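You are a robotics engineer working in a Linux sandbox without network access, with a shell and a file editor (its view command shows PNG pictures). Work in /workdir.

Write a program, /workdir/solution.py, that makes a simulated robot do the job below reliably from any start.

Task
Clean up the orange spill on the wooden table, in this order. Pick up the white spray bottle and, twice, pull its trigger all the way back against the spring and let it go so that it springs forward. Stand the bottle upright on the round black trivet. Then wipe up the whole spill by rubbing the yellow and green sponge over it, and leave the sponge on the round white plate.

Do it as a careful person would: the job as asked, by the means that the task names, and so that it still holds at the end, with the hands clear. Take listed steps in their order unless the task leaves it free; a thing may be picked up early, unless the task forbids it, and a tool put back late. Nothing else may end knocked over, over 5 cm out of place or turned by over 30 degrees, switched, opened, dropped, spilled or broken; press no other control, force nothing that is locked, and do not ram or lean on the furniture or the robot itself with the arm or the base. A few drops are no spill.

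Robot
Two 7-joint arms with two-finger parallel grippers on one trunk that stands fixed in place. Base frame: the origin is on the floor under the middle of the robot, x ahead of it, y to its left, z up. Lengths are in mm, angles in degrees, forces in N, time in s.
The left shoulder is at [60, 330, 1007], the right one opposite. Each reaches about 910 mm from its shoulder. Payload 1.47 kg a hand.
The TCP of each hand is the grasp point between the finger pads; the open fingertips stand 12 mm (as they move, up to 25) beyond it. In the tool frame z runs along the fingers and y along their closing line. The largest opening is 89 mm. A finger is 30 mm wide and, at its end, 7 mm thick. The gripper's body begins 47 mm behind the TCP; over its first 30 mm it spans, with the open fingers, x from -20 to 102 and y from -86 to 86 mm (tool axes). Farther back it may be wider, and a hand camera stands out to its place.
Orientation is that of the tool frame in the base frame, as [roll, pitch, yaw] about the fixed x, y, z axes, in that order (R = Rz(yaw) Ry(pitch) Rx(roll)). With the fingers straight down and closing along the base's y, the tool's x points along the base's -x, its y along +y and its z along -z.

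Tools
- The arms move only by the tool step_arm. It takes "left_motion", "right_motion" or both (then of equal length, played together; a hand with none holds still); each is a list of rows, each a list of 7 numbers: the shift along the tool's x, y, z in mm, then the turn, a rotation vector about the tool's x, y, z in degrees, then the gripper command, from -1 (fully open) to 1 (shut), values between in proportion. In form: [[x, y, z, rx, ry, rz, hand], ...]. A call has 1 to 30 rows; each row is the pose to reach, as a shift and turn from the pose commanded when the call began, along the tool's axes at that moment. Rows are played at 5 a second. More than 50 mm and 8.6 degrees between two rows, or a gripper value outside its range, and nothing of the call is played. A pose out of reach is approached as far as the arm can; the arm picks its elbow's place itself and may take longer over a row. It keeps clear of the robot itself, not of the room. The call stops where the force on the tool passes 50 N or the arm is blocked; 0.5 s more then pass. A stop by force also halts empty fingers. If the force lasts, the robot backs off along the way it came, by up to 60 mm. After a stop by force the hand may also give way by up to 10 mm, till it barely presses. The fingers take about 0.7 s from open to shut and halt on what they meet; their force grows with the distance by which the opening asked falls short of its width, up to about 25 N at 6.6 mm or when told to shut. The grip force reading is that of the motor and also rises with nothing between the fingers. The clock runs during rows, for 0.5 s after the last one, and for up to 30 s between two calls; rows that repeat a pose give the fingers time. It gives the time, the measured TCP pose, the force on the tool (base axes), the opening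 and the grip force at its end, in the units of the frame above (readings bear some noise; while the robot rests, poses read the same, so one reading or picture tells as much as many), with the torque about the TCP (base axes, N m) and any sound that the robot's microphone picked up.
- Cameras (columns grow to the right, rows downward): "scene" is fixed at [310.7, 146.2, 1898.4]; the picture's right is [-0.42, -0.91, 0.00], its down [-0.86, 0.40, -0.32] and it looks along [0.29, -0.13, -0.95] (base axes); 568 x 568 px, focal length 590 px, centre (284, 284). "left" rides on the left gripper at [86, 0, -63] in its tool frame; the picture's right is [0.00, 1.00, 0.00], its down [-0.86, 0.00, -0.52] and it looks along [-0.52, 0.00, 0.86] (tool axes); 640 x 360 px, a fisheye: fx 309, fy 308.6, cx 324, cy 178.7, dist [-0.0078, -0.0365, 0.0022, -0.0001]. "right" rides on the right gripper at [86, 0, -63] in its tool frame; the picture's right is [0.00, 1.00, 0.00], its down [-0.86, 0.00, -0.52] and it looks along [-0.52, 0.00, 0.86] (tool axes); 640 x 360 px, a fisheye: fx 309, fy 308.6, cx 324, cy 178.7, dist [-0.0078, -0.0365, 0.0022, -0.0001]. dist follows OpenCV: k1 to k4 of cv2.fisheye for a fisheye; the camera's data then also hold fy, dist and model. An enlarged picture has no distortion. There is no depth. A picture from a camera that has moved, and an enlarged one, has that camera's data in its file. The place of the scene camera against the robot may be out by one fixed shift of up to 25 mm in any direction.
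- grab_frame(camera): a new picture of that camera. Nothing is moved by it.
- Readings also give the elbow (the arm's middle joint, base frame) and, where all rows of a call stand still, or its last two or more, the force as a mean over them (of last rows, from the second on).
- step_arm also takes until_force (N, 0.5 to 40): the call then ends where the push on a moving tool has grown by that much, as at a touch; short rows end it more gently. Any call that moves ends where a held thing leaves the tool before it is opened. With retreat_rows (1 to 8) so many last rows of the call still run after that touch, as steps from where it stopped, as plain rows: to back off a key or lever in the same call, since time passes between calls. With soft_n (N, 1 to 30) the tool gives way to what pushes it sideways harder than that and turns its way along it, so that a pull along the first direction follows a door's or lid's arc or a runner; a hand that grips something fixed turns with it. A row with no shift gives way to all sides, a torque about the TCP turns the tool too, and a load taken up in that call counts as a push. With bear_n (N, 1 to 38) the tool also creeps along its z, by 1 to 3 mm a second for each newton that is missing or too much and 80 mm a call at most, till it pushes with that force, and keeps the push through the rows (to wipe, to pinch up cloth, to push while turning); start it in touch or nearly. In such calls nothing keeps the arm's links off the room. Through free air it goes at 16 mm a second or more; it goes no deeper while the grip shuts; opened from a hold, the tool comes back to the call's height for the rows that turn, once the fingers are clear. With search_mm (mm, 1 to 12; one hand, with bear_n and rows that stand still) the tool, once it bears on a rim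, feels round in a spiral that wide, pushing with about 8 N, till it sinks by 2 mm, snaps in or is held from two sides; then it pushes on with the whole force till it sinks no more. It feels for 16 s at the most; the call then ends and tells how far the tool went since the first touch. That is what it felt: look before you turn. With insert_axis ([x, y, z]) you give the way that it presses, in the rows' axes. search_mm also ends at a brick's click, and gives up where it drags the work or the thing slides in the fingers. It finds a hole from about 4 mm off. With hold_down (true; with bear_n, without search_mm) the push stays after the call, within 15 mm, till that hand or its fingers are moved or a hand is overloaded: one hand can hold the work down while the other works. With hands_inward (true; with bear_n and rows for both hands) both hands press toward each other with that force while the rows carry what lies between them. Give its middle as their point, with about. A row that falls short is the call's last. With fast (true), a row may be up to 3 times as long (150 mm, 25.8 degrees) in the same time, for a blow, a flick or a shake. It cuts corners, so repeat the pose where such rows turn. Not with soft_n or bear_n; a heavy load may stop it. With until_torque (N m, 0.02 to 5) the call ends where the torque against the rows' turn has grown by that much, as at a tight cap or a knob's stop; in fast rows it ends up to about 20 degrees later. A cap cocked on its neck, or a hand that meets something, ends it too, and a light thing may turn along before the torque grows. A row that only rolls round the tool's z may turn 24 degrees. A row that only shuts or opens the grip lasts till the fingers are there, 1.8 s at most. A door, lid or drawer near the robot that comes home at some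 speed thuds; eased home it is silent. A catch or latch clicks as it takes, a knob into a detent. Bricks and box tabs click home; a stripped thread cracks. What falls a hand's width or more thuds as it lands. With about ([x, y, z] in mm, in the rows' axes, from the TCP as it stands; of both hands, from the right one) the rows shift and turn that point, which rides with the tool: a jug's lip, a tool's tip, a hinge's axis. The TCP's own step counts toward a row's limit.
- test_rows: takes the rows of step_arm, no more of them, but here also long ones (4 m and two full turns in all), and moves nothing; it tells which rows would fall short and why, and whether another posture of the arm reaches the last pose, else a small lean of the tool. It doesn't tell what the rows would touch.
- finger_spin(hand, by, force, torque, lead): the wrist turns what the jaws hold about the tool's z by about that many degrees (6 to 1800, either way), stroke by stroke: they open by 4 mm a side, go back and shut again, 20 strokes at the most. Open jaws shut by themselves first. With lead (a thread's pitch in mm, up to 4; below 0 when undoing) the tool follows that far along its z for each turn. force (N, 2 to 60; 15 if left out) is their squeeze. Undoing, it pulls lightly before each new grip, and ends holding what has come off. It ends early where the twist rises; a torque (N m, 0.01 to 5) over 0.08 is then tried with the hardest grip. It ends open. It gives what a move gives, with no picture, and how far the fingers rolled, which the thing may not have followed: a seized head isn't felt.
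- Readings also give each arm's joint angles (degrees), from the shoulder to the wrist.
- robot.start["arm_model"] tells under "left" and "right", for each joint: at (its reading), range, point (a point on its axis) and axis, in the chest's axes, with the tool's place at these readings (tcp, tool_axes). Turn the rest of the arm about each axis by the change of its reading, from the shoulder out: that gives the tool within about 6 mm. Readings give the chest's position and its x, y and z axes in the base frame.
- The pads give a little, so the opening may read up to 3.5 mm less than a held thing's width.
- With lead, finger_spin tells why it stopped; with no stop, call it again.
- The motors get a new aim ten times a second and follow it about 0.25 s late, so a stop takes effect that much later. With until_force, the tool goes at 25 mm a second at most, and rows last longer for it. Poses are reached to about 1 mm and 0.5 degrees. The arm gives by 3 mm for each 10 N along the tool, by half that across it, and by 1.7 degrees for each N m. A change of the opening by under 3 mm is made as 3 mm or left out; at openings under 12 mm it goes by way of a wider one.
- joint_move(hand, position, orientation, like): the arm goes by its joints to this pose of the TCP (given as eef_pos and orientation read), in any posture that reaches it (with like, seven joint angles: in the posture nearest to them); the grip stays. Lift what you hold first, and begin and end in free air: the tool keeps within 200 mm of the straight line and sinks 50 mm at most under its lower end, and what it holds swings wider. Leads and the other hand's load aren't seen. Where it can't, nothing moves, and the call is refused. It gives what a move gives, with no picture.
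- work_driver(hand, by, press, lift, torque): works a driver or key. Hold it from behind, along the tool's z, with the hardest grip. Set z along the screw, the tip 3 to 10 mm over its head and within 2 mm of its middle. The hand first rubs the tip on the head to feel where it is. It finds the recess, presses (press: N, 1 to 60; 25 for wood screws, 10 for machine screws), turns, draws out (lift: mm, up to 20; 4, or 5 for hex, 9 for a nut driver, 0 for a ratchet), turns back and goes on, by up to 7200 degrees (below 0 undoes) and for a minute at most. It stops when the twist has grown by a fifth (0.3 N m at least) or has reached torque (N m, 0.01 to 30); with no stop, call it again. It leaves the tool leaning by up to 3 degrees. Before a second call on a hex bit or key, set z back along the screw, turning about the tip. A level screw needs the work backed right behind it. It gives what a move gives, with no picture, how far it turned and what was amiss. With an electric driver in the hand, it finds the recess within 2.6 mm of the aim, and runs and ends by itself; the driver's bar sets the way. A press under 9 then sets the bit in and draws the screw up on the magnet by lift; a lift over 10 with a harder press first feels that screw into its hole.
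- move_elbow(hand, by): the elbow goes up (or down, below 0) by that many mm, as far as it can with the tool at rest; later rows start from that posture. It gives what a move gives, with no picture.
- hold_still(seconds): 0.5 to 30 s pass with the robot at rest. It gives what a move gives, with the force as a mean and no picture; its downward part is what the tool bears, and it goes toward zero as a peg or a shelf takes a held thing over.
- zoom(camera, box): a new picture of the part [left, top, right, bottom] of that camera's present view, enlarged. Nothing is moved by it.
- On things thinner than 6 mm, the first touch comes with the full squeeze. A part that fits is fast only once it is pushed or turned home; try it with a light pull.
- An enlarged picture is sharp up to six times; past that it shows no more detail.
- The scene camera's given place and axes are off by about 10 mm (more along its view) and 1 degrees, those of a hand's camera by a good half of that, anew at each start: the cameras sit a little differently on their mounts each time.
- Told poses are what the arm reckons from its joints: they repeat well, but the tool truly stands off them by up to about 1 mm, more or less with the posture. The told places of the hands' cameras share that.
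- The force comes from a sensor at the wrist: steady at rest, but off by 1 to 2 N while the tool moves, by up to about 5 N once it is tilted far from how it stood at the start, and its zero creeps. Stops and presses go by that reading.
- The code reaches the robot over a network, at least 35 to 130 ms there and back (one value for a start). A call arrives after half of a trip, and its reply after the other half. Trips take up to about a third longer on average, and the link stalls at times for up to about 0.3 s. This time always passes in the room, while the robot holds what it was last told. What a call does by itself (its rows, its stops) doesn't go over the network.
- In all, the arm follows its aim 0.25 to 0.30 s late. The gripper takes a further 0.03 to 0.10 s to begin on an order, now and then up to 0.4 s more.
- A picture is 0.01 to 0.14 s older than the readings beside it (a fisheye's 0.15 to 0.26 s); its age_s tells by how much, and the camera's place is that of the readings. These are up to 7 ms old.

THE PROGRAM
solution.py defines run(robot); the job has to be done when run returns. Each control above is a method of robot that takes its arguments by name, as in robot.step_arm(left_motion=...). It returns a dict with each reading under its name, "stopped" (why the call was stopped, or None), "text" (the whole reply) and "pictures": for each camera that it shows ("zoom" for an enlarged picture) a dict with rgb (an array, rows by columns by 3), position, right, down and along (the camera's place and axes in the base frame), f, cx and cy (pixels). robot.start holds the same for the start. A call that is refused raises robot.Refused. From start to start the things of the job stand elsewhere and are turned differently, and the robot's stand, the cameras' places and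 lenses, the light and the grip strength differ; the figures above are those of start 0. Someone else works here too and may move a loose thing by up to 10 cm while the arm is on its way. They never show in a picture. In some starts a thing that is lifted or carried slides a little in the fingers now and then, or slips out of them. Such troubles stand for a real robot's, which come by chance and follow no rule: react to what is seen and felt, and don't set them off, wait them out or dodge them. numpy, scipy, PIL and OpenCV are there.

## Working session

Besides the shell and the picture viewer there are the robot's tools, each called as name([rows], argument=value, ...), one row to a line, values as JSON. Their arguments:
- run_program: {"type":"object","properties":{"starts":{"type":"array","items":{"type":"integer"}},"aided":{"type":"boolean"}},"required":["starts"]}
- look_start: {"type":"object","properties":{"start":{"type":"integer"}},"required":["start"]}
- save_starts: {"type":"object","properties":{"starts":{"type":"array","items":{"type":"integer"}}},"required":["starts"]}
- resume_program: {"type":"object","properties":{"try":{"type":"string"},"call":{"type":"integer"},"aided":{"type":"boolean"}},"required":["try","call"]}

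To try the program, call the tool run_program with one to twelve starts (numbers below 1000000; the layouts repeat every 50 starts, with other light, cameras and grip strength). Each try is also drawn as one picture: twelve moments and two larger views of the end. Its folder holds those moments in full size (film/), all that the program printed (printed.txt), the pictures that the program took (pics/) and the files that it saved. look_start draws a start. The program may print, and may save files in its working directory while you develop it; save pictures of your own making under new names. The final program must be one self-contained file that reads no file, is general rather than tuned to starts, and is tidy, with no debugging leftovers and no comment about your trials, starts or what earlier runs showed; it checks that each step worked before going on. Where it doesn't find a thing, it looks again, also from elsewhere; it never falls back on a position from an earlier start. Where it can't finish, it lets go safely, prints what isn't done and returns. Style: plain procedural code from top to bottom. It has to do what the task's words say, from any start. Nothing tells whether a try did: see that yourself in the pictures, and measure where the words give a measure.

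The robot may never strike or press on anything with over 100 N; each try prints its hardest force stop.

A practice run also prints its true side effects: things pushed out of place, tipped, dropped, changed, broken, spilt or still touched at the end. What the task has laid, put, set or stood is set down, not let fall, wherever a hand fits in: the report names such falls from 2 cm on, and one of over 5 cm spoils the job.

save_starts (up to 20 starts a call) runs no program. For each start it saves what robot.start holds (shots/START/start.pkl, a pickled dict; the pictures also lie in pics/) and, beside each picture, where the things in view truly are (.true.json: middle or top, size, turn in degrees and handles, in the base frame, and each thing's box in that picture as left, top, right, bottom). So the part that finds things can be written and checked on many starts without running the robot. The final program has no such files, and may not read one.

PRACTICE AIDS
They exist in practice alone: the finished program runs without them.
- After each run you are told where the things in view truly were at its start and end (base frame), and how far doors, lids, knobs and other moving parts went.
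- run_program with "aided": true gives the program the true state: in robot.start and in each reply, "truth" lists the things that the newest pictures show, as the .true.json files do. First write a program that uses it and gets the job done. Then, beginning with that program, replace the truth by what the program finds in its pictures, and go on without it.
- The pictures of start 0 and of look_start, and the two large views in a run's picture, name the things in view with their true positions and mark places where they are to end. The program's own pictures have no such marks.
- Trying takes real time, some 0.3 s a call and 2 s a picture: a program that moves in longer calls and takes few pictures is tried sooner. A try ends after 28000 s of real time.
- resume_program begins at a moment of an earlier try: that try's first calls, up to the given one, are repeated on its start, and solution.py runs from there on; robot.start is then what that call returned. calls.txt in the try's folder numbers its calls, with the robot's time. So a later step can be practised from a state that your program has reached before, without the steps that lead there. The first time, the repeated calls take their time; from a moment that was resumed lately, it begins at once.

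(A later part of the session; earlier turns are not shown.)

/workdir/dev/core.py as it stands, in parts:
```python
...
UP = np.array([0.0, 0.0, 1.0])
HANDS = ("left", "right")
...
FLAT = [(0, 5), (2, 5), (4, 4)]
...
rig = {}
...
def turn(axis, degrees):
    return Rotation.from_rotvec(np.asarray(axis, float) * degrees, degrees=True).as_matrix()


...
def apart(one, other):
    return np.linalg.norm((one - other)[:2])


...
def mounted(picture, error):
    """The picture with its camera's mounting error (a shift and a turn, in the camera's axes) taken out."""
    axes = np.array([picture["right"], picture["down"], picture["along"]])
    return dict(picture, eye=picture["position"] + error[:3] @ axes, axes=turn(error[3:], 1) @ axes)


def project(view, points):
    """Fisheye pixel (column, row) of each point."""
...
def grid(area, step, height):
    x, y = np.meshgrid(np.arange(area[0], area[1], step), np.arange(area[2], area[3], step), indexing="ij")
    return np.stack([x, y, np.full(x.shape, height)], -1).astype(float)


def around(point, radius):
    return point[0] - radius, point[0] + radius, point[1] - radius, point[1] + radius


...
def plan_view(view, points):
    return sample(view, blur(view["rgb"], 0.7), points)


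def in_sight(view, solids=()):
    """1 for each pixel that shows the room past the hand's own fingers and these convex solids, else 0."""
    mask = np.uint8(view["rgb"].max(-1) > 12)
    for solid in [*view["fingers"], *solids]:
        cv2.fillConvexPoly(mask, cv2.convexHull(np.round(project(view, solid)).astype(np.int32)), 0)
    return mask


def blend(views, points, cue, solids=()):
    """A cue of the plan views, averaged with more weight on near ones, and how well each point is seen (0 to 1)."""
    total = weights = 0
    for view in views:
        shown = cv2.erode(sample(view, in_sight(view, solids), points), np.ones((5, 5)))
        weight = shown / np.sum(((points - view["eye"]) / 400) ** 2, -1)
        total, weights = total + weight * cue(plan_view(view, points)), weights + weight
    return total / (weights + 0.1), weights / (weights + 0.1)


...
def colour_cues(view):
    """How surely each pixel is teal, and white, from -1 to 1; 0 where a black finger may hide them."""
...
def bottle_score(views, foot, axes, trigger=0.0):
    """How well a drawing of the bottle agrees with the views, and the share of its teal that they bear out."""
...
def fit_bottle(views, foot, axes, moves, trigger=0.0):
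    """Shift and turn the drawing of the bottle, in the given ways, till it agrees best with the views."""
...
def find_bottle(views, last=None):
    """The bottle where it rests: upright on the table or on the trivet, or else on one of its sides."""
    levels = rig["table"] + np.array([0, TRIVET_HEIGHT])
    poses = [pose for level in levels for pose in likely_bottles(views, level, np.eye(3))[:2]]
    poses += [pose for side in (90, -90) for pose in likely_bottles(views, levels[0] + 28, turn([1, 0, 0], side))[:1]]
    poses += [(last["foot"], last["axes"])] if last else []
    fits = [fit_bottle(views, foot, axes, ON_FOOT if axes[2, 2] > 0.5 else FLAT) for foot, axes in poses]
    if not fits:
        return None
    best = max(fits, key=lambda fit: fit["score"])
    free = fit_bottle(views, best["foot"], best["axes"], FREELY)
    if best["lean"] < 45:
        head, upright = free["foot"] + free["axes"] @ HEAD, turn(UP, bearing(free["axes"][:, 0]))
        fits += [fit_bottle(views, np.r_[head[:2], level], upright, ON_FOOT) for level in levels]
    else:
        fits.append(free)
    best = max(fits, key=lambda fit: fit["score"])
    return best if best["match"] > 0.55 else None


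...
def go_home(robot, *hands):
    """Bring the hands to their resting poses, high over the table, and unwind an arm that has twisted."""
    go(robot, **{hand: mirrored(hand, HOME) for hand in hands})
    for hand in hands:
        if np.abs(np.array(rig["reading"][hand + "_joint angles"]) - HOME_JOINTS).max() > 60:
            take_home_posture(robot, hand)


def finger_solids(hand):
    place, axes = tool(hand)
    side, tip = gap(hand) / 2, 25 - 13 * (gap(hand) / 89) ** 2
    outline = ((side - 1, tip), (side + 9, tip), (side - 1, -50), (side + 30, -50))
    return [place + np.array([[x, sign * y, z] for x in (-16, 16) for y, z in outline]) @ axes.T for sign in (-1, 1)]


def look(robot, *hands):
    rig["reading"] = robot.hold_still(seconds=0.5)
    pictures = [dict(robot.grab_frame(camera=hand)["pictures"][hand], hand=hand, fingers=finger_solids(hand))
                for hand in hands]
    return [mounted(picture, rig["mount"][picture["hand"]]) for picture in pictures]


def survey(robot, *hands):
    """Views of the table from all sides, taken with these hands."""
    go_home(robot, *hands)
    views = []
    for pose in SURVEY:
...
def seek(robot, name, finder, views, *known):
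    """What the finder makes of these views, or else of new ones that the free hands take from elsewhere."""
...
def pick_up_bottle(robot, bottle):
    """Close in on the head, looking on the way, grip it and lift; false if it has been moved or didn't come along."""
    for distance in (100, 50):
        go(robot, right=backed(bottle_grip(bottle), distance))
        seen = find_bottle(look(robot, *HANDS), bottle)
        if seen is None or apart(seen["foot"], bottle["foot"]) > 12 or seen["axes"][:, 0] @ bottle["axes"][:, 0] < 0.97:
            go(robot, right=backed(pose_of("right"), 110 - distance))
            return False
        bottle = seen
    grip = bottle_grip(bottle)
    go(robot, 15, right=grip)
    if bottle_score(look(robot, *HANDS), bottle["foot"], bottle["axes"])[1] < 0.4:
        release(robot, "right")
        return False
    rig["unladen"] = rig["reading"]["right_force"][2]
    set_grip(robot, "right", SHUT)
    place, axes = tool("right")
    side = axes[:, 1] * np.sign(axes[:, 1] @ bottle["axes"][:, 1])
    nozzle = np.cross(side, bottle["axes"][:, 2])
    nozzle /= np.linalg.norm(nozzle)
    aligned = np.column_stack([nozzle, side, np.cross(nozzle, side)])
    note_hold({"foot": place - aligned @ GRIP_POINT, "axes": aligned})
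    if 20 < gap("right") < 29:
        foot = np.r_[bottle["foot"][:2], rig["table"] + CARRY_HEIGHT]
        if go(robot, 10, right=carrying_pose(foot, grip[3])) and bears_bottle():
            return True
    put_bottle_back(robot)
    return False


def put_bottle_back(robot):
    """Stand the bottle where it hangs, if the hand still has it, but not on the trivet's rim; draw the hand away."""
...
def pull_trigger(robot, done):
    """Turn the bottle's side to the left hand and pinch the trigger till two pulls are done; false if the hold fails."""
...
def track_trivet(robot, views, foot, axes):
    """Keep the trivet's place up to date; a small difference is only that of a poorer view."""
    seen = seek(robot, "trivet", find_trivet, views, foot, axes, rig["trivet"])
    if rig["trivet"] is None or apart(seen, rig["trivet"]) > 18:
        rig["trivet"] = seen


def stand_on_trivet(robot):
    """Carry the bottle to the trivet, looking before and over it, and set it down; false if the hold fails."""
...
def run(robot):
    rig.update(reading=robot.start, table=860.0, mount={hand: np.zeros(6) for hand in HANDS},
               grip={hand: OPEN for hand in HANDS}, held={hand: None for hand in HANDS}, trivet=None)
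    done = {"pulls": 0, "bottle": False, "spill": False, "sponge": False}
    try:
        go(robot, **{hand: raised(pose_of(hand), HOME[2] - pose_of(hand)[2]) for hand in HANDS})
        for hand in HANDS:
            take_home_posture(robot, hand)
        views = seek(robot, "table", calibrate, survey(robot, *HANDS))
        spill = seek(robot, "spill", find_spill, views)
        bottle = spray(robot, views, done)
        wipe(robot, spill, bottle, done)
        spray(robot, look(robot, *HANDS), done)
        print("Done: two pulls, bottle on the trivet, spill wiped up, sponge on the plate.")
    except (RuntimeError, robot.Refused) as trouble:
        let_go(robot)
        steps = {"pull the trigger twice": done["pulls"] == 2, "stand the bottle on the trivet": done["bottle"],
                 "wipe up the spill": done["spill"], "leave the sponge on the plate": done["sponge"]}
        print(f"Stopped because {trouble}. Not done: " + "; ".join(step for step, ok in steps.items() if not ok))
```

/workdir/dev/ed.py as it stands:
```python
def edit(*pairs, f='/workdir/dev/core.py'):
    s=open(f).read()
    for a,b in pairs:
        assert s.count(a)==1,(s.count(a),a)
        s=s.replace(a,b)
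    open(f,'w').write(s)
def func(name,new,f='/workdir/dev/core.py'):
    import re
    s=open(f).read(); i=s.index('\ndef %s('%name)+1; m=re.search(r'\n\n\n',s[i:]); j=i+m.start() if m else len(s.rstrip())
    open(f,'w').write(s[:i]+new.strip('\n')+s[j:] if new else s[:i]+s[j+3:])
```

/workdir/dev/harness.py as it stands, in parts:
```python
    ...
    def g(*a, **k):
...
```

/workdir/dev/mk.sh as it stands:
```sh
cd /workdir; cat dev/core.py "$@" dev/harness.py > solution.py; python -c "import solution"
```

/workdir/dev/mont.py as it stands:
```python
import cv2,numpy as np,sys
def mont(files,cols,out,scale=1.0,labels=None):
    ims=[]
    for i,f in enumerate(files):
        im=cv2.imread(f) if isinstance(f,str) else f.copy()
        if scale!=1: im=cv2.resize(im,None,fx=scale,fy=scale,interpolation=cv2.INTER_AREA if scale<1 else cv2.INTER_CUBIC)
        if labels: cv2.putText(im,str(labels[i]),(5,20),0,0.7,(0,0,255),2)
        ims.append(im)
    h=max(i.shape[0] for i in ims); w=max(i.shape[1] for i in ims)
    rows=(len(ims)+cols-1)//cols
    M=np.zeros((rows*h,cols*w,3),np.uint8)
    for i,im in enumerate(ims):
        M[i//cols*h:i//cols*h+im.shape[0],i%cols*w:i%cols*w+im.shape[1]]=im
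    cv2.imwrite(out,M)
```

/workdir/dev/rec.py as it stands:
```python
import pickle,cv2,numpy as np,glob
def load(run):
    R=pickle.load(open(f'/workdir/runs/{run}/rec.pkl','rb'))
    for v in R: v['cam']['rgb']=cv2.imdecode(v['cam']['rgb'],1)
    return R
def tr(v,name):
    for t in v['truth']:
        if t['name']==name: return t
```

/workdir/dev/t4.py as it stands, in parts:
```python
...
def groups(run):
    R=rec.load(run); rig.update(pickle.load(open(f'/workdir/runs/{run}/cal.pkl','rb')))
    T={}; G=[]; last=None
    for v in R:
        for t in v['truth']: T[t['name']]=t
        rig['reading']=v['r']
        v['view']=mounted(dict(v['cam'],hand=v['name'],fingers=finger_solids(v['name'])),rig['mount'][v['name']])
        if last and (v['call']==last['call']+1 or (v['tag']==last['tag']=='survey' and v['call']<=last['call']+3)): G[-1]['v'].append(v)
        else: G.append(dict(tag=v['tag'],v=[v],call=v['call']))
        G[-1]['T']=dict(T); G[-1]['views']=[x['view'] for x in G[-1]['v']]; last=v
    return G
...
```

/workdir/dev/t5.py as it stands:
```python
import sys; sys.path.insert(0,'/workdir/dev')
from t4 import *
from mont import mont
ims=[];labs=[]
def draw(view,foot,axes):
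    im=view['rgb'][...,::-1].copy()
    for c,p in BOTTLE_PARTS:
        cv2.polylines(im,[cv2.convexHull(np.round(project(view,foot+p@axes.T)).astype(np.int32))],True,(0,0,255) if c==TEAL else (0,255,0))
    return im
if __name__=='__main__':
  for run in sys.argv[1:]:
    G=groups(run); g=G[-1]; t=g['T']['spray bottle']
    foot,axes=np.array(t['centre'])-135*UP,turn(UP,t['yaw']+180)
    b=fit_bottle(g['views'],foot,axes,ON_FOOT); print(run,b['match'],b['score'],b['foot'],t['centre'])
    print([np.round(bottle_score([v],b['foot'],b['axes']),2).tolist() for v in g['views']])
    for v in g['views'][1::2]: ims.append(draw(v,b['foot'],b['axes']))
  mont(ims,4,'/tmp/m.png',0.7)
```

```bash
cd /workdir; cat > /tmp/e.py <<'E'
import sys; sys.path.insert(0,'/workdir/dev')
from ed import *
edit(('best["match"] > 0.55','best["match"] > 0.48'),('bottle["axes"])[1] < 0.4:','bottle["axes"])[1] < 0.3:'))
func('spray','''
def spray(robot, views, done, bottle=None):
    """Work the trigger twice and leave the bottle standing on the trivet, as far as that is still to do."""
    stood, done["bottle"] = done["bottle"], False
    for _ in range(10):
        bottle = seek(robot, "bottle", find_bottle, views, bottle)
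        if bottle["lean"] > 20:
            views = survey(robot, *HANDS)
            bottle = seek(robot, "bottle", find_bottle, views, bottle)
        if bottle["lean"] > 20:
            raise RuntimeError("the bottle has fallen over")
        track_trivet(robot, views, bottle["foot"], bottle["axes"])
        if stood and apart(bottle["foot"], rig["trivet"]) < 35:
            done["bottle"] = True
            go_home(robot, *HANDS)
            return bottle
        go_home(robot, "left")
        if pick_up_bottle(robot, bottle):
            stood = (done["pulls"] == 2 or pull_trigger(robot, done)) and stand_on_trivet(robot)
            if not stood:
                put_bottle_back(robot)
        views = look(robot, *HANDS)
    raise RuntimeError("the bottle keeps getting away")
''')
edit(('spray(robot, look(robot, *HANDS), done)','spray(robot, look(robot, *HANDS), done, bottle)'))
E
python /tmp/e.py; sh dev/mk.sh
```

```text
(no output)
```

run_program(starts=[101,102,103,104,105,106,107,108,109,110,111,112], aided=true)

```text
start 101: the program ran to its end; ended at 193 s after 136 calls; force stops 0; side effects: none; picture: runs/013_start101/film.png
truly, at the start (base frame, mm): spray bottle middle [677.0, -125.0, 995.0], turned 94.0 degrees; spray bottle trigger middle [680.0, -161.0, 1085.0], turned to -0.0 degrees (shut 0.0, open 20.0); trivet middle [566.0, -298.0, 869.0], turned -82.0 degrees; sponge middle [500.0, -67.0, 876.0]; side plate middle [705.0, 188.0, 870.0], turned 75.0 degrees
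truly, at the end (base frame, mm): spray bottle middle [567.0, -300.0, 1013.0], turned 14.0 degrees; spray bottle trigger middle [532.0, -309.0, 1103.0], turned to -0.0 degrees (shut 0.0, open 20.0); trivet middle [566.0, -298.0, 869.0], turned -82.0 degrees; sponge middle [707.0, 189.0, 882.0]; side plate middle [705.0, 188.0, 870.0], turned 75.0 degrees
truly, parts that move: spray bottle trigger turns from 0 (shut) to 20 (open) degrees: -0 at the start, -0 to 20 on the way, -0 at the end; hot plate dial turns from 0 (shut) to -240 (open) degrees: -0 at the start, -0 to -0 on the way, -0 at the end
Done: two pulls, bottle on the trivet, spill wiped up, sponge on the plate.

start 102: the program ran to its end; ended at 173 s after 118 calls; force stops 0; side effects: none; picture: runs/013_start102/film.png
truly, at the start (base frame, mm): spray bottle middle [723.0, -53.0, 995.0], turned 82.0 degrees; spray bottle trigger middle [717.0, -89.0, 1085.0], turned to -0.0 degrees (shut 0.0, open 20.0); trivet middle [640.0, -352.0, 869.0], turned 69.0 degrees; sponge middle [557.0, 49.0, 876.0]; side plate middle [597.0, 369.0, 870.0], turned 57.0 degrees
truly, at the end (base frame, mm): spray bottle middle [640.0, -355.0, 1013.0], turned 8.0 degrees; spray bottle trigger middle [604.0, -360.0, 1103.0], turned to -0.0 degrees (shut 0.0, open 20.0); trivet middle [640.0, -352.0, 869.0], turned 69.0 degrees; sponge middle [599.0, 368.0, 882.0]; side plate middle [597.0, 369.0, 870.0], turned 57.0 degrees
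truly, parts that move: spray bottle trigger turns from 0 (shut) to 20 (open) degrees: -0 at the start, -0 to 20 on the way, -0 at the end; hot plate dial turns from 0 (shut) to -240 (open) degrees: -0 at the start, -0 to -0 on the way, -0 at the end
Done: two pulls, bottle on the trivet, spill wiped up, sponge on the plate.

start 103: the program ran to its end; ended at 165 s after 119 calls; force stops 0; side effects: none; picture: runs/013_start103/film.png
truly, at the start (base frame, mm): spray bottle middle [502.0, -54.0, 995.0], turned 173.0 degrees; spray bottle trigger middle [539.0, -59.0, 1085.0], turned to -0.0 degrees (shut 0.0, open 20.0); trivet middle [580.0, -384.0, 869.0], turned 80.0 degrees; sponge middle [456.0, 225.0, 876.0]; side plate middle [658.0, 360.0, 870.0], turned 111.0 degrees
truly, at the end (base frame, mm): spray bottle middle [588.0, -385.0, 1013.0], turned -176.0 degrees; spray bottle trigger middle [625.0, -382.0, 1103.0], turned to -0.0 degrees (shut 0.0, open 20.0); trivet middle [580.0, -384.0, 869.0], turned 80.0 degrees; sponge middle [660.0, 362.0, 882.0]; side plate middle [658.0, 360.0, 870.0], turned 111.0 degrees
truly, parts that move: spray bottle trigger turns from 0 (shut) to 20 (open) degrees: -0 at the start, -0 to 20 on the way, -0 at the end; hot plate dial turns from 0 (shut) to -240 (open) degrees: -0 at the start, -0 to -0 on the way, -0 at the end
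Done: two pulls, bottle on the trivet, spill wiped up, sponge on the plate.

start 104: the program ran to its end; ended at 162 s after 118 calls; force stops 0; side effects: none; picture: runs/013_start104/film.png
truly, at the start (base frame, mm): spray bottle middle [648.0, -71.0, 995.0], turned -140.0 degrees; spray bottle trigger middle [676.0, -47.0, 1085.0], turned to -0.0 degrees (shut 0.0, open 20.0); trivet middle [515.0, -335.0, 869.0], turned 113.0 degrees; sponge middle [511.0, -43.0, 876.0]; side plate middle [654.0, 255.0, 870.0], turned -98.0 degrees
truly, at the end (base frame, mm): spray bottle middle [522.0, -336.0, 1013.0], turned -171.0 degrees; spray bottle trigger middle [559.0, -330.0, 1103.0], turned to -0.0 degrees (shut 0.0, open 20.0); trivet middle [515.0, -335.0, 869.0], turned 113.0 degrees; sponge middle [653.0, 254.0, 882.0]; side plate middle [654.0, 255.0, 870.0], turned -98.0 degrees
truly, parts that move: spray bottle trigger turns from 0 (shut) to 20 (open) degrees: -0 at the start, -0 to 20 on the way, -0 at the end; hot plate dial turns from 0 (shut) to -240 (open) degrees: -0 at the start, -0 to -0 on the way, -0 at the end
Done: two pulls, bottle on the trivet, spill wiped up, sponge on the plate.

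start 105: the program ran to its end; ended at 170 s after 118 calls; force stops 0; side effects: none; picture: runs/013_start105/film.png
truly, at the start (base frame, mm): spray bottle middle [529.0, 8.0, 995.0], turned 164.0 degrees; spray bottle trigger middle [565.0, -2.0, 1085.0], turned to -0.0 degrees (shut 0.0, open 20.0); trivet middle [722.0, -336.0, 869.0], turned 101.0 degrees; sponge middle [493.0, 132.0, 876.0]; side plate middle [528.0, 407.0, 870.0], turned 108.0 degrees
truly, at the end (base frame, mm): spray bottle middle [727.0, -339.0, 1013.0], turned -171.0 degrees; spray bottle trigger middle [763.0, -333.0, 1103.0], turned to -0.0 degrees (shut 0.0, open 20.0); trivet middle [722.0, -336.0, 869.0], turned 101.0 degrees; sponge middle [527.0, 404.0, 882.0]; side plate middle [528.0, 407.0, 870.0], turned 108.0 degrees
truly, parts that move: spray bottle trigger turns from 0 (shut) to 20 (open) degrees: -0 at the start, -0 to 20 on the way, -0 at the end; hot plate dial turns from 0 (shut) to -240 (open) degrees: -0 at the start, -0 to -0 on the way, -0 at the end
Done: two pulls, bottle on the trivet, spill wiped up, sponge on the plate.

start 106: the program ran to its end; ended at 171 s after 119 calls; force stops 0; side effects: none; picture: runs/013_start106/film.png
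truly, at the start (base frame, mm): spray bottle middle [530.0, -186.0, 995.0], turned -20.0 degrees; spray bottle trigger middle [495.0, -174.0, 1085.0], turned to -0.0 degrees (shut 0.0, open 20.0); trivet middle [568.0, -480.0, 869.0], turned 22.0 degrees; sponge middle [447.0, 48.0, 876.0]; side plate middle [631.0, 264.0, 870.0], turned -73.0 degrees
truly, at the end (base frame, mm): spray bottle middle [568.0, -482.0, 1013.0], turned -6.0 degrees; spray bottle trigger middle [532.0, -478.0, 1103.0], turned to -0.0 degrees (shut 0.0, open 20.0); trivet middle [568.0, -480.0, 869.0], turned 22.0 degrees; sponge middle [630.0, 264.0, 882.0]; side plate middle [631.0, 264.0, 870.0], turned -73.0 degrees
truly, parts that move: spray bottle trigger turns from 0 (shut) to 20 (open) degrees: -0 at the start, -0 to 20 on the way, -0 at the end; hot plate dial turns from 0 (shut) to -240 (open) degrees: -0 at the start, -0 to -0 on the way, -0 at the end
Done: two pulls, bottle on the trivet, spill wiped up, sponge on the plate.

start 107: the program ran to its end; ended at 186 s after 140 calls; force stops 0; side effects: none; picture: runs/013_start107/film.png
truly, at the start (base frame, mm): spray bottle middle [506.0, -104.0, 995.0], turned -25.0 degrees; spray bottle trigger middle [472.0, -89.0, 1085.0], turned to -0.0 degrees (shut 0.0, open 20.0); trivet middle [522.0, -309.0, 869.0], turned -45.0 degrees; sponge middle [514.0, 54.0, 876.0]; side plate middle [602.0, 358.0, 870.0], turned 120.0 degrees
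truly, at the end (base frame, mm): spray bottle middle [522.0, -309.0, 1013.0], turned 13.0 degrees; spray bottle trigger middle [486.0, -317.0, 1103.0], turned to -0.0 degrees (shut 0.0, open 20.0); trivet middle [522.0, -309.0, 869.0], turned -45.0 degrees; sponge middle [603.0, 355.0, 882.0]; side plate middle [602.0, 358.0, 870.0], turned 120.0 degrees
truly, parts that move: spray bottle trigger turns from 0 (shut) to 20 (open) degrees: -0 at the start, -0 to 20 on the way, -0 at the end; hot plate dial turns from 0 (shut) to -240 (open) degrees: -0 at the start, -0 to -0 on the way, -0 at the end
Done: two pulls, bottle on the trivet, spill wiped up, sponge on the plate.

start 108: the program ran to its end; ended at 158 s after 118 calls; force stops 0; side effects: none; picture: runs/013_start108/film.png
truly, at the start (base frame, mm): spray bottle middle [558.0, -75.0, 995.0], turned 58.0 degrees; spray bottle trigger middle [539.0, -106.0, 1085.0], turned to -0.0 degrees (shut 0.0, open 20.0); trivet middle [578.0, -292.0, 869.0], turned 104.0 degrees; sponge middle [443.0, 105.0, 876.0]; side plate middle [595.0, 345.0, 870.0], turned -126.0 degrees
truly, at the end (base frame, mm): spray bottle middle [580.0, -293.0, 1013.0], turned 14.0 degrees; spray bottle trigger middle [545.0, -302.0, 1103.0], turned to -0.0 degrees (shut 0.0, open 20.0); trivet middle [578.0, -292.0, 869.0], turned 104.0 degrees; sponge middle [594.0, 344.0, 882.0]; side plate middle [595.0, 345.0, 870.0], turned -126.0 degrees
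truly, parts that move: spray bottle trigger turns from 0 (shut) to 20 (open) degrees: -0 at the start, -0 to 20 on the way, -0 at the end; hot plate dial turns from 0 (shut) to -240 (open) degrees: -0 at the start, -0 to -0 on the way, -0 at the end
Done: two pulls, bottle on the trivet, spill wiped up, sponge on the plate.

start 109: the program ran to its end; ended at 209 s after 152 calls; force stops 0; side effects: none; picture: runs/013_start109/film.png
truly, at the start (base frame, mm): spray bottle middle [500.0, -132.0, 995.0], turned -99.0 degrees; spray bottle trigger middle [506.0, -95.0, 1085.0], turned to -0.0 degrees (shut 0.0, open 20.0); trivet middle [504.0, -412.0, 869.0], turned 110.0 degrees; sponge middle [482.0, 60.0, 876.0]; side plate middle [599.0, 282.0, 870.0], turned -131.0 degrees
truly, at the end (base frame, mm): spray bottle middle [517.0, -414.0, 1013.0], turned 179.0 degrees; spray bottle trigger middle [553.0, -414.0, 1103.0], turned to -0.0 degrees (shut 0.0, open 20.0); trivet middle [504.0, -412.0, 869.0], turned 110.0 degrees; sponge middle [599.0, 281.0, 882.0]; side plate middle [599.0, 282.0, 870.0], turned -131.0 degrees
truly, parts that move: spray bottle trigger turns from 0 (shut) to 20 (open) degrees: -0 at the start, -0 to 20 on the way, -0 at the end; hot plate dial turns from 0 (shut) to -240 (open) degrees: -0 at the start, -0 to -0 on the way, -0 at the end
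Stopped because the bottle isn't to be seen. Not done: stand the bottle on the trivet

start 110: the program ran to its end; ended at 200 s after 149 calls; force stops 0; side effects: none; picture: runs/013_start110/film.png
truly, at the start (base frame, mm): spray bottle middle [494.0, -163.0, 995.0], turned 142.0 degrees; spray bottle trigger middle [523.0, -185.0, 1085.0], turned to -0.0 degrees (shut 0.0, open 20.0); trivet middle [473.0, -431.0, 869.0], turned -80.0 degrees; sponge middle [465.0, -53.0, 876.0]; side plate middle [573.0, 223.0, 870.0], turned 66.0 degrees
truly, at the end (base frame, mm): spray bottle middle [484.0, -431.0, 1013.0], turned 176.0 degrees; spray bottle trigger middle [520.0, -434.0, 1103.0], turned to -0.0 degrees (shut 0.0, open 20.0); trivet middle [473.0, -431.0, 869.0], turned -80.0 degrees; sponge middle [571.0, 223.0, 882.0]; side plate middle [573.0, 223.0, 870.0], turned 66.0 degrees
truly, parts that move: spray bottle trigger turns from 0 (shut) to 20 (open) degrees: -0 at the start, -0 to 20 on the way, -0 at the end; hot plate dial turns from 0 (shut) to -240 (open) degrees: -0 at the start, -0 to -0 on the way, -0 at the end
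Done: two pulls, bottle on the trivet, spill wiped up, sponge on the plate.

start 111: the program ran to its end; ended at 178 s after 135 calls; force stops 0; side effects: none; picture: runs/013_start111/film.png
truly, at the start (base frame, mm): spray bottle middle [641.0, -76.0, 995.0], turned 79.0 degrees; spray bottle trigger middle [634.0, -112.0, 1085.0], turned to -0.0 degrees (shut 0.0, open 20.0); trivet middle [484.0, -285.0, 869.0], turned -2.0 degrees; sponge middle [448.0, 110.0, 876.0]; side plate middle [595.0, 375.0, 870.0], turned 119.0 degrees
truly, at the end (base frame, mm): spray bottle middle [488.0, -284.0, 1013.0], turned 16.0 degrees; spray bottle trigger middle [453.0, -294.0, 1103.0], turned to -0.0 degrees (shut 0.0, open 20.0); trivet middle [484.0, -285.0, 869.0], turned -2.0 degrees; sponge middle [594.0, 372.0, 882.0]; side plate middle [595.0, 375.0, 870.0], turned 119.0 degrees
truly, parts that move: spray bottle trigger turns from 0 (shut) to 20 (open) degrees: -0 at the start, -0 to 20 on the way, -0 at the end; hot plate dial turns from 0 (shut) to -240 (open) degrees: -0 at the start, -0 to -0 on the way, -0 at the end
Done: two pulls, bottle on the trivet, spill wiped up, sponge on the plate.

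start 112: the program ran to its end; ended at 173 s after 119 calls; force stops 0; side effects: none; picture: runs/013_start112/film.png
truly, at the start (base frame, mm): spray bottle middle [562.0, -162.0, 995.0], turned -94.0 degrees; spray bottle trigger middle [564.0, -125.0, 1085.0], turned to -0.0 degrees (shut 0.0, open 20.0); trivet middle [760.0, -384.0, 869.0], turned 172.0 degrees; sponge middle [523.0, 106.0, 876.0]; side plate middle [542.0, 303.0, 870.0], turned 22.0 degrees
truly, at the end (base frame, mm): spray bottle middle [766.0, -385.0, 1013.0], turned -175.0 degrees; spray bottle trigger middle [803.0, -382.0, 1103.0], turned to -0.0 degrees (shut 0.0, open 20.0); trivet middle [760.0, -384.0, 869.0], turned 172.0 degrees; sponge middle [543.0, 302.0, 882.0]; side plate middle [542.0, 303.0, 870.0], turned 22.0 degrees
truly, parts that move: spray bottle trigger turns from 0 (shut) to 20 (open) degrees: -0 at the start, -0 to 20 on the way, -0 at the end; hot plate dial turns from 0 (shut) to -240 (open) degrees: -0 at the start, -0 to -0 on the way, -0 at the end
Done: two pulls, bottle on the trivet, spill wiped up, sponge on the plate.
```

```bash
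cd /workdir; python dev/sum.py 013
```

```text
101 bo0.68 pl0.67 sp0.90 tr0.33 | Done: | SEQ Pbottle trig stand Psponge rub lay survey; find_bottle None
102 bo0.71 pl0.64 sp0.89 tr0.41 | Done: | 
103 bo0.72 pl0.57 sp0.87 tr0.40 | Done: | 
104 bo0.68 pl0.64 sp0.87 tr0.41 | Done: | 
105 bo0.68 pl0.60 sp0.87 tr0.37 | Done: | 
106 bo0.71 pl0.64 sp0.74 tr0.37 | Done: | 
107 bo0.66 pl0.64 sp0.90 tr0.43 | Done: | SEQ Pbottle bottle_back Pbottle trig stand Psponge rub lay; STOP@.35 the held thing left the 
108 bo0.73 pl0.61 sp0.88 tr0.39 | Done: | 
109 bo0.61 pl0.62 sp0.88 tr0.39 | Stopped because the bottle isn't to be seen. Not done: stand the bottle on the t | SEQ Pbottle trig stand Psponge rub lay survey survey let_go; find_bottle None; find_bottle None; find_bottle None
110 bo0.58 pl0.65 sp0.89 tr0.40 | Done: | SEQ Pbottle trig bottle_back Pbottle trig stand Psponge rub lay; hold(F 0.9 23.4); hold(T 0.1 8.1); hold(T -0.1 7.9); hold(T 0.9 9.3); hold(T 1.1 9.0); hold(T 1.5 10.1); hold(T 1.0 8.9); hold(T 1.7 8.9); hold(T 0.2 7.5)
111 bo0.59 pl0.62 sp0.89 tr0.40 | Done: | 
112 bo0.67 pl0.59 sp0.90 tr0.42 | Done: | 
```

```bash
cd /workdir; cat > dev/t9.py <<'E'
import sys; sys.path.insert(0,'/workdir/dev')
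from t5 import *
ims=[]
for run in sys.argv[1:]:
    G=groups(run); g=[g for g in G if g['tag']=='run'][0]; sp=[g for g in G if g['tag']=='spray'][-1]
    b=find_bottle(sp['views']); print(run,b['foot'],g['T']['spray bottle']['centre'])
    print([np.round(bottle_score([v],b['foot'],b['axes']),2).tolist() for v in g['views']+sp['views']])
    for v in g['views']+sp['views'][:1]: ims.append(draw(v,b['foot'],b['axes']))
mont(ims,3,'/tmp/m.png',1)
E
python dev/t9.py 013_start101 013_start109
```

```text
013_start101 [ 571.06722273 -301.2142775   880.15510499] [567.0, -300.0, 1013.0]
[[-52.34, 0.34], [303.83, 0.44], [-172.08, 0.56], [837.79, 0.86]]
013_start109 [ 512.40889488 -414.53592933  878.24193665] [517.0, -414.0, 1013.0]
[[-166.68, 0.25], [161.25, 0.79], [-243.72, 0.44], [917.62, 0.81]]
```

View /tmp/m.png

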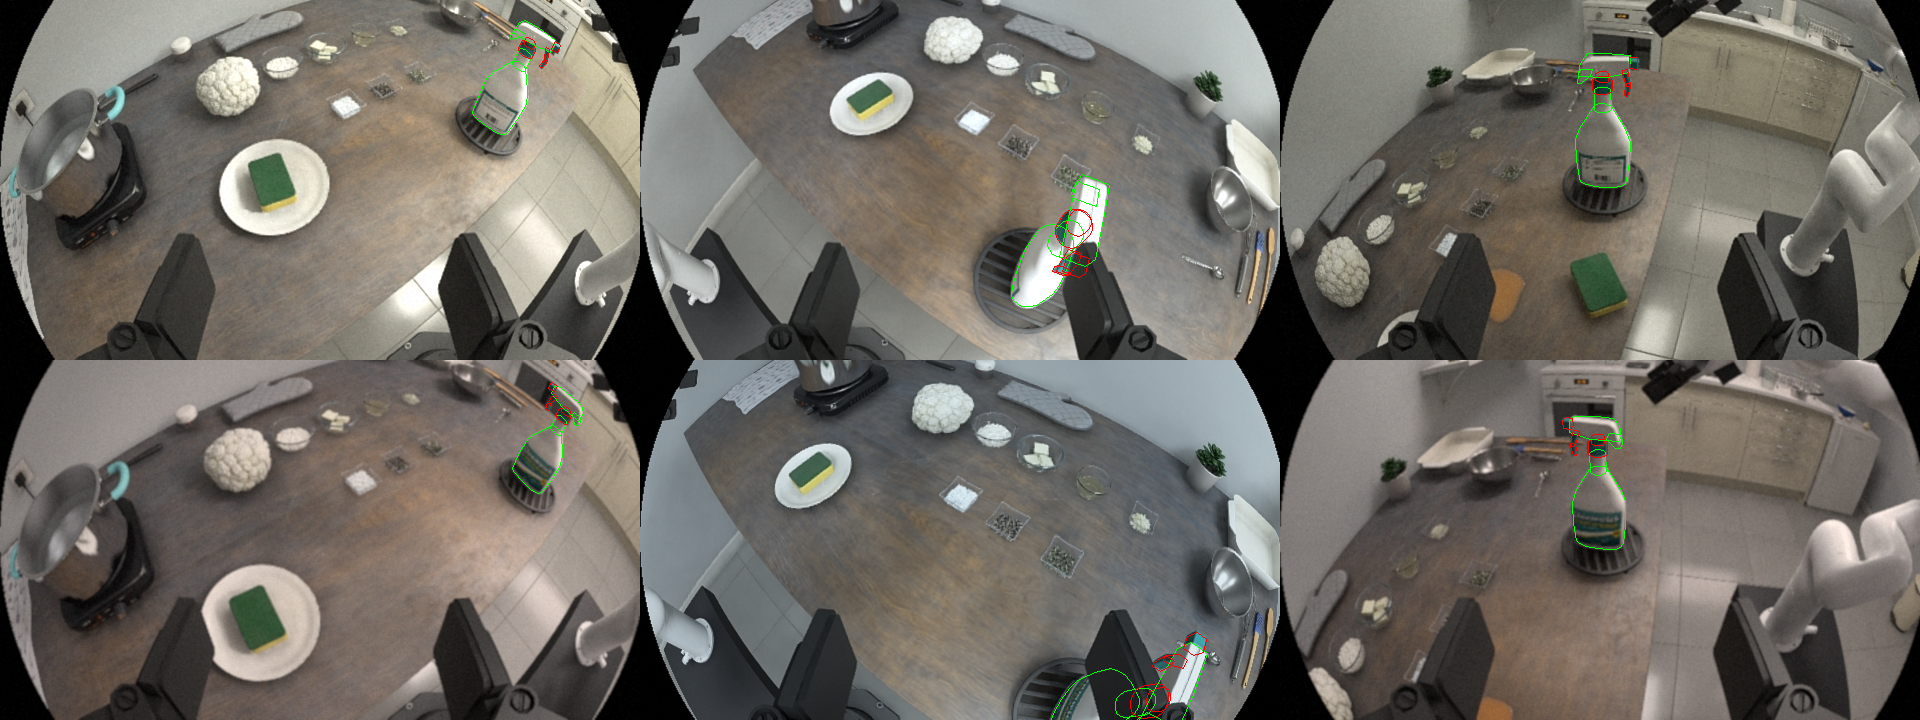

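```bash
cd /workdir; cat > dev/w1.py <<'E'
import sys; sys.path.insert(0,'/workdir/dev')
from t4 import *
def one(run):
    G=groups(run); s=run[4:].ljust(9); g=G[0]
    for h in HANDS:
        F=[];P=[];W=[]
        for v in g['views']:
            if v['hand']!=h: continue
            m=(in_sight(v)==0)&(v['rgb'].max(-1)>12); m=cv2.erode(np.uint8(m),np.ones((31,31)))>0
            F.append(v['rgb'][m])
            c=np.array(g['T']['side plate']['centre']); p=plan_view(v,grid(around(c,40),2,866)).reshape(-1,3); P.append(p[(p.min(-1)>100)&(p.max(-1)<250)])
            p=plan_view(v,grid((500,700,-250,200),4,860)).reshape(-1,3); W.append(p[p.min(-1)>50])
        f=np.concatenate(F); f=f[f.max(-1)<1.3*np.median(f.max(-1))].mean(0); p=np.concatenate(P); p=p.mean(0) if len(p) else np.ones(3); w=np.median(np.concatenate(W),0)
        s+=' | F %3.0f %.2f %.2f P %.2f %.2f W %3.0f %.2f %.2f'%(f[1],f[0]/f[1],f[2]/f[1],p[0]/p[1],p[2]/p[1],w[1],w[0]/w[1],w[2]/w[1])
    return s
if __name__=='__main__':
    runs=sorted(os.path.basename(p) for p in glob.glob('runs/01[23]_*'))
    for s in Pool(2).map(one,runs): print(s)
E
python dev/w1.py
```

```text
start100  | F  37 0.98 1.01 P 0.99 0.99 W 113 1.09 0.90 | F  42 0.97 1.01 P 0.98 0.99 W 113 1.12 0.86
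start52   | F  46 0.90 1.05 P 0.94 1.02 W 136 1.01 0.95 | F  43 0.94 1.04 P 0.97 1.01 W 118 1.07 0.86
start55   | F  38 0.95 1.03 P 0.97 1.01 W 113 1.06 0.92 | F  44 0.92 1.04 P 0.95 1.02 W 130 1.06 0.88
start59   | F  35 0.98 1.06 P 0.99 1.02 W 106 1.07 0.93 | F  43 1.00 1.02 P 1.00 1.00 W 114 1.13 0.89
start62   | F  45 1.01 1.01 P 1.02 0.98 W 121 1.11 0.88 | F  45 0.98 1.02 P 0.99 1.00 W 119 1.09 0.83
start63   | F  38 0.98 0.96 P 0.99 0.96 W 109 1.08 0.85 | F  37 0.96 1.02 P 0.96 1.01 W  99 1.09 0.86
start64   | F  36 0.96 1.00 P 0.96 1.01 W 112 1.08 0.90 | F  34 1.01 0.98 P 1.00 1.00 W 101 1.14 0.84
start65   | F  41 0.99 1.00 P 0.99 0.99 W 115 1.06 0.89 | F  42 1.00 0.98 P 0.99 0.98 W 119 1.12 0.83
start66   | F  39 0.96 1.06 P 0.96 1.03 W 119 1.06 0.92 | F  35 1.05 0.97 P 1.04 0.96 W 104 1.17 0.78
start67   | F  38 1.01 1.00 P 1.01 0.98 W 116 1.08 0.86 | F  39 1.02 0.99 P 1.02 0.98 W 101 1.12 0.83
start68   | F  35 0.95 1.05 P 0.96 1.03 W 105 1.05 0.95 | F  32 1.00 1.02 P 0.99 1.00 W  97 1.13 0.84
start69   | F  37 0.98 1.02 P 0.98 1.00 W 118 1.08 0.88 | F  39 1.00 1.02 P 1.00 1.01 W 117 1.17 0.85
start101  | F  39 1.02 0.92 P 1.02 0.94 W 124 1.10 0.84 | F  44 0.98 0.98 P 0.98 0.99 W 111 1.09 0.84
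start102  | F  41 1.02 0.95 P 1.01 0.96 W 122 1.12 0.87 | F  31 1.01 0.97 P 1.00 0.98 W  99 1.13 0.83
start103  | F  45 0.98 0.98 P 0.99 0.98 W 124 1.07 0.88 | F  38 1.03 1.00 P 1.02 1.00 W 108 1.15 0.86
start104  | F  39 0.98 1.06 P 0.99 1.02 W 117 1.06 0.92 | F  35 1.07 0.99 P 1.06 0.97 W 101 1.19 0.82
start105  | F  45 0.98 1.00 P 0.98 0.99 W 130 1.06 0.89 | F  41 0.94 1.04 P 0.96 1.02 W 120 1.09 0.87
start106  | F  41 0.97 1.00 P 0.97 1.00 W 107 1.07 0.89 | F  41 0.99 1.03 P 0.98 1.04 W 109 1.10 0.91
start107  | F  46 1.01 1.00 P 1.01 0.98 W 119 1.09 0.88 | F  48 1.00 1.00 P 1.01 0.98 W 126 1.13 0.86
start108  | F  42 0.96 1.06 P 0.99 1.01 W 123 1.05 0.95 | F  35 0.94 1.06 P 0.98 1.01 W 100 1.08 0.89
start109  | F  41 1.08 0.96 P 1.07 0.95 W 115 1.16 0.87 | F  40 0.93 1.03 P 0.94 1.01 W 113 1.07 0.89
start110  | F  45 1.02 1.01 P 1.01 1.00 W 128 1.12 0.90 | F  39 1.04 0.96 P 1.02 0.96 W 114 1.15 0.80
start111  | F  37 1.07 0.94 P 1.05 0.95 W 104 1.17 0.83 | F  36 1.02 0.96 P 1.00 0.98 W 104 1.15 0.83
start112  | F  37 0.97 1.00 P 0.98 0.99 W 104 1.07 0.88 | F  37 1.02 0.97 P 1.01 0.97 W 107 1.12 0.80
```

```bash
cd /workdir; cat > /tmp/e.py <<'E'
import sys; sys.path.insert(0,'/workdir/dev')
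from ed import *
edit(('''def blend(views''','''def balanced(view):
    """The view with its colour cast taken out, so that the black fingers come out grey."""
    rgb = view["rgb"]
    fingers = rgb[(in_sight(view) == 0) & (rgb.max(-1) > 12)]
    tint = fingers[fingers.max(-1) < np.percentile(fingers.max(-1), 50) + 5].mean(0)
    return dict(view, rgb=np.uint8(np.clip(rgb * np.clip(tint[1] / tint, 0.85, 1.15) + 0.5, 0, 255)))


def blend(views'''),
('return [mounted(picture, rig["mount"][picture["hand"]]) for picture in pictures]','return [balanced(mounted(picture, rig["mount"][picture["hand"]])) for picture in pictures]'))
edit(("""        v['view']=mounted(dict(v['cam'],hand=v['name'],fingers=finger_solids(v['name'])),rig['mount'][v['name']])
""","""        v['raw']=mounted(dict(v['cam'],hand=v['name'],fingers=finger_solids(v['name'])),rig['mount'][v['name']]); v['view']=balanced(v['raw'])
"""),f='/workdir/dev/t4.py')
E
python /tmp/e.py; cat > dev/w2.py <<'E'
import sys; sys.path.insert(0,'/workdir/dev')
from t4 import *
def one(run):
    G=groups(run); s=run[4:].ljust(9)
    for h in HANDS:
        r=np.array([v['view']['rgb'].reshape(-1,3).mean(0)/v['raw']['rgb'].reshape(-1,3).mean(0) for g in G for v in g['v'] if v['name']==h])
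        s+=' R %.2f-%.2f B %.2f-%.2f'%(r[:,0].min(),r[:,0].max(),r[:,2].min(),r[:,2].max())
    sp=[g for g in G if g['tag']=='spray'][-1]; b=find_bottle(sp['views']); e=[g for g in G if g['tag']=='run'][0]
    for k in('raw','view'):
        s+=' |'+' '.join('%4.0f %.2f'%bottle_score([v[k]],b['foot'],b['axes']) for v in (sp['v'][0],e['v'][0]))
        m=[]
        for g in G:
            if g['tag'] in('pull_trigger','stand_on_trivet'):
                t=g['T']['spray bottle']; m.append(fit_bottle([g['v'][0][k]],np.array(t['centre'])-135*UP,turn(UP,t['yaw']+180),FLAT,g['T'].get('spray bottle trigger',{}).get('now',0))['match'])
        s+=' hold %.2f'%min(m)
    return s
if __name__=='__main__':
    runs=sorted(os.path.basename(p) for p in glob.glob('runs/01[23]_*'))
    for s in Pool(2).map(one,runs): print(s)
E
time python dev/w2.py
```

```text
start100  R 1.02-1.14 B 0.98-1.05 R 1.02-1.06 B 0.97-1.00 |  71 0.70  141 0.54 hold 0.70 |  19 0.68  118 0.52 hold 0.67
start52   R 1.10-1.15 B 0.94-1.01 R 1.05-1.09 B 0.95-0.98 |  22 0.77   99 0.74 hold 0.81 |  54 0.71  162 0.61 hold 0.72
start55   R 1.05-1.14 B 0.96-1.04 R 1.08-1.12 B 0.95-0.97 |  41 0.64   38 0.49 hold 0.65 |  30 0.60   45 0.46 hold 0.61
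start59   R 1.01-1.15 B 0.94-1.01 R 1.00-1.04 B 0.95-0.99 | -49 0.62  -70 0.50 hold 0.73 | -47 0.62  -74 0.47 hold 0.73
start62   R 0.98-1.07 B 0.98-1.04 R 1.01-1.05 B 0.96-1.00 | -51 0.59    3 0.30 hold 0.59 | -42 0.59    2 0.30 hold 0.58
start63   R 1.01-1.15 B 1.04-1.14 R 1.03-1.06 B 0.97-1.00 | -82 0.56  -82 0.40 hold 0.66 | -18 0.60  -54 0.45 hold 0.61
start64   R 1.04-1.15 B 0.99-1.08 R 0.97-1.01 B 0.99-1.05 |  68 0.65   33 0.48 hold 0.64 |  18 0.62   23 0.45 hold 0.60
start65   R 1.00-1.08 B 0.99-1.08 R 0.99-1.01 B 1.01-1.03 |  87 0.65   89 0.64 hold 0.75 |  79 0.65   88 0.64 hold 0.72
start66   R 1.04-1.15 B 0.94-1.02 R 0.94-0.98 B 1.01-1.06 |-131 0.66    5 0.55 hold 0.69 |-114 0.63   47 0.50 hold 0.66
start67   R 0.98-1.10 B 0.99-1.09 R 0.97-1.01 B 0.99-1.02 |  46 0.62    7 0.51 hold 0.70 |  66 0.63   -2 0.51 hold 0.70
start68   R 1.04-1.15 B 0.94-1.01 R 0.99-1.03 B 0.97-0.99 | -32 0.73   24 0.56 hold 0.79 | -68 0.68   40 0.50 hold 0.75
start69   R 1.02-1.15 B 0.97-1.05 R 0.99-1.02 B 0.96-0.98 | 168 0.71  127 0.55 hold 0.67 | 130 0.68   98 0.52 hold 0.65
start101  R 0.97-1.09 B 1.08-1.15 R 1.01-1.04 B 1.01-1.04 |-172 0.56  -49 0.35 hold 0.49 | -61 0.66   43 0.47 hold 0.62
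start102  R 0.97-1.15 B 1.05-1.14 R 0.97-1.00 B 1.02-1.05 |-125 0.62   -4 0.54 hold 0.60 | -43 0.70   42 0.61 hold 0.62
start103  R 1.01-1.13 B 1.01-1.08 R 0.97-0.99 B 0.98-1.01 |  36 0.63   49 0.56 hold 0.70 |  35 0.63   50 0.56 hold 0.69
start104  R 1.02-1.11 B 0.94-0.99 R 0.92-0.96 B 0.99-1.02 |  49 0.67   44 0.58 hold 0.77 |  43 0.65   44 0.55 hold 0.75
start105  R 1.02-1.15 B 0.99-1.11 R 1.06-1.09 B 0.95-0.98 | -23 0.60   41 0.48 hold 0.59 | -43 0.58   35 0.46 hold 0.59
start106  R 1.03-1.15 B 0.99-1.07 R 1.00-1.03 B 0.94-0.98 | -83 0.65  -18 0.53 hold 0.68 |-130 0.63  -28 0.48 hold 0.58
start107  R 0.98-1.13 B 0.99-1.07 R 0.99-1.02 B 0.98-1.01 | -55 0.61  131 0.47 hold 0.58 | -43 0.62  128 0.46 hold 0.55
start108  R 1.03-1.15 B 0.94-1.04 R 1.06-1.10 B 0.92-0.96 |-103 0.69   38 0.59 hold 0.71 |-100 0.67  115 0.58 hold 0.62
start109  R 0.91-1.08 B 1.04-1.14 R 1.06-1.10 B 0.95-0.98 |-245 0.44 -166 0.25 hold 0.51 | -84 0.58  -84 0.38 hold 0.64
start110  R 0.97-1.15 B 0.98-1.10 R 0.95-0.98 B 1.03-1.06 | -12 0.62  -57 0.34 hold 0.73 |  19 0.63  -49 0.36 hold 0.70
start111  R 0.91-1.03 B 1.06-1.15 R 0.97-1.00 B 1.03-1.04 |-318 0.50  -58 0.30 hold 0.47 |-138 0.63   -3 0.43 hold 0.58
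start112  R 1.02-1.15 B 0.99-1.09 R 0.97-1.01 B 1.02-1.05 |  69 0.65    0 0.18 hold 0.67 |  42 0.63   -5 0.17 hold 0.63
real	1m3.346s
user	1m53.434s
sys	0m1.315s
```

```bash
cd /workdir; cat > /tmp/e.py <<'E'
import sys; sys.path.insert(0,'/workdir/dev')
from ed import *
func('balanced','''
def colour_gains(view):
    """Factors for red, green and blue that take the camera's colour cast out: its black fingers come out grey."""
    fingers = view["rgb"][(in_sight(view) == 0) & (view["rgb"].max(-1) > 12)]
    tint = fingers[fingers.max(-1) < np.median(fingers.max(-1)) + 5].mean(0)
    return np.clip(tint[1] / tint, 0.85, 1.15)
''')
func('look','''
def look(robot, *hands):
    """A new view from each of these hands' cameras."""
    rig["reading"], views = robot.hold_still(seconds=0.5), []
    for hand in hands:
        picture = robot.grab_frame(camera=hand)["pictures"][hand]
        view = mounted(dict(picture, hand=hand, fingers=finger_solids(hand)), rig["mount"][hand])
        gains = rig["gains"].setdefault(hand, colour_gains(view))
        views.append(dict(view, rgb=np.uint8(np.clip(view["rgb"] * gains + 0.5, 0, 255))))
    return views
''')
edit(('for hand in HANDS}, trivet=None)','for hand in HANDS}, gains={}, trivet=None)'))
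edit(("v['view']=balanced(v['raw'])","v['view']=dict(v['raw'],rgb=np.uint8(np.clip(v['raw']['rgb']*GN.setdefault(v['name'],colour_gains(v['raw']))+0.5,0,255)))"),("T={}; G=[];","GN={}; T={}; G=[];"),f='/workdir/dev/t4.py')
E
python /tmp/e.py; cat > dev/w3.py <<'E'
import sys; sys.path.insert(0,'/workdir/dev')
from t4 import *
from mont import mont
ims=[]
for run in ['013_start109','013_start112','013_start111']:
    G=groups(run); sp=[g for g in G if g['tag']=='spray'][-1]; e=[g for g in G if g['tag']=='run'][0]; pt=[g for g in G if g['tag']=='pull_trigger'][0]
    t=sp['T']['spray bottle']
    for v,t in ((sp['views'][0],t),(e['views'][0],t),(pt['views'][0],pt['T']['spray bottle'])):
        c=project(v,np.array(t['centre'])+60*UP).astype(int); r=80 if v is not pt['views'][0] else 160
        cue=colour_cues(v); pad=lambda a:cv2.resize(cv2.copyMakeBorder(a,200,200,200,200,0)[c[1]+200-r:c[1]+200+r,c[0]+200-r:c[0]+200+r],(300,300))
        ims.append(pad(v['rgb'][...,::-1])); ims.append(pad(np.uint8(np.dstack([cue[...,0],cue[...,1],cue[...,1]])*127+128)))
mont(ims,6,'/tmp/m.png',1)
E
python dev/w3.py
```

```text
(no output)
```

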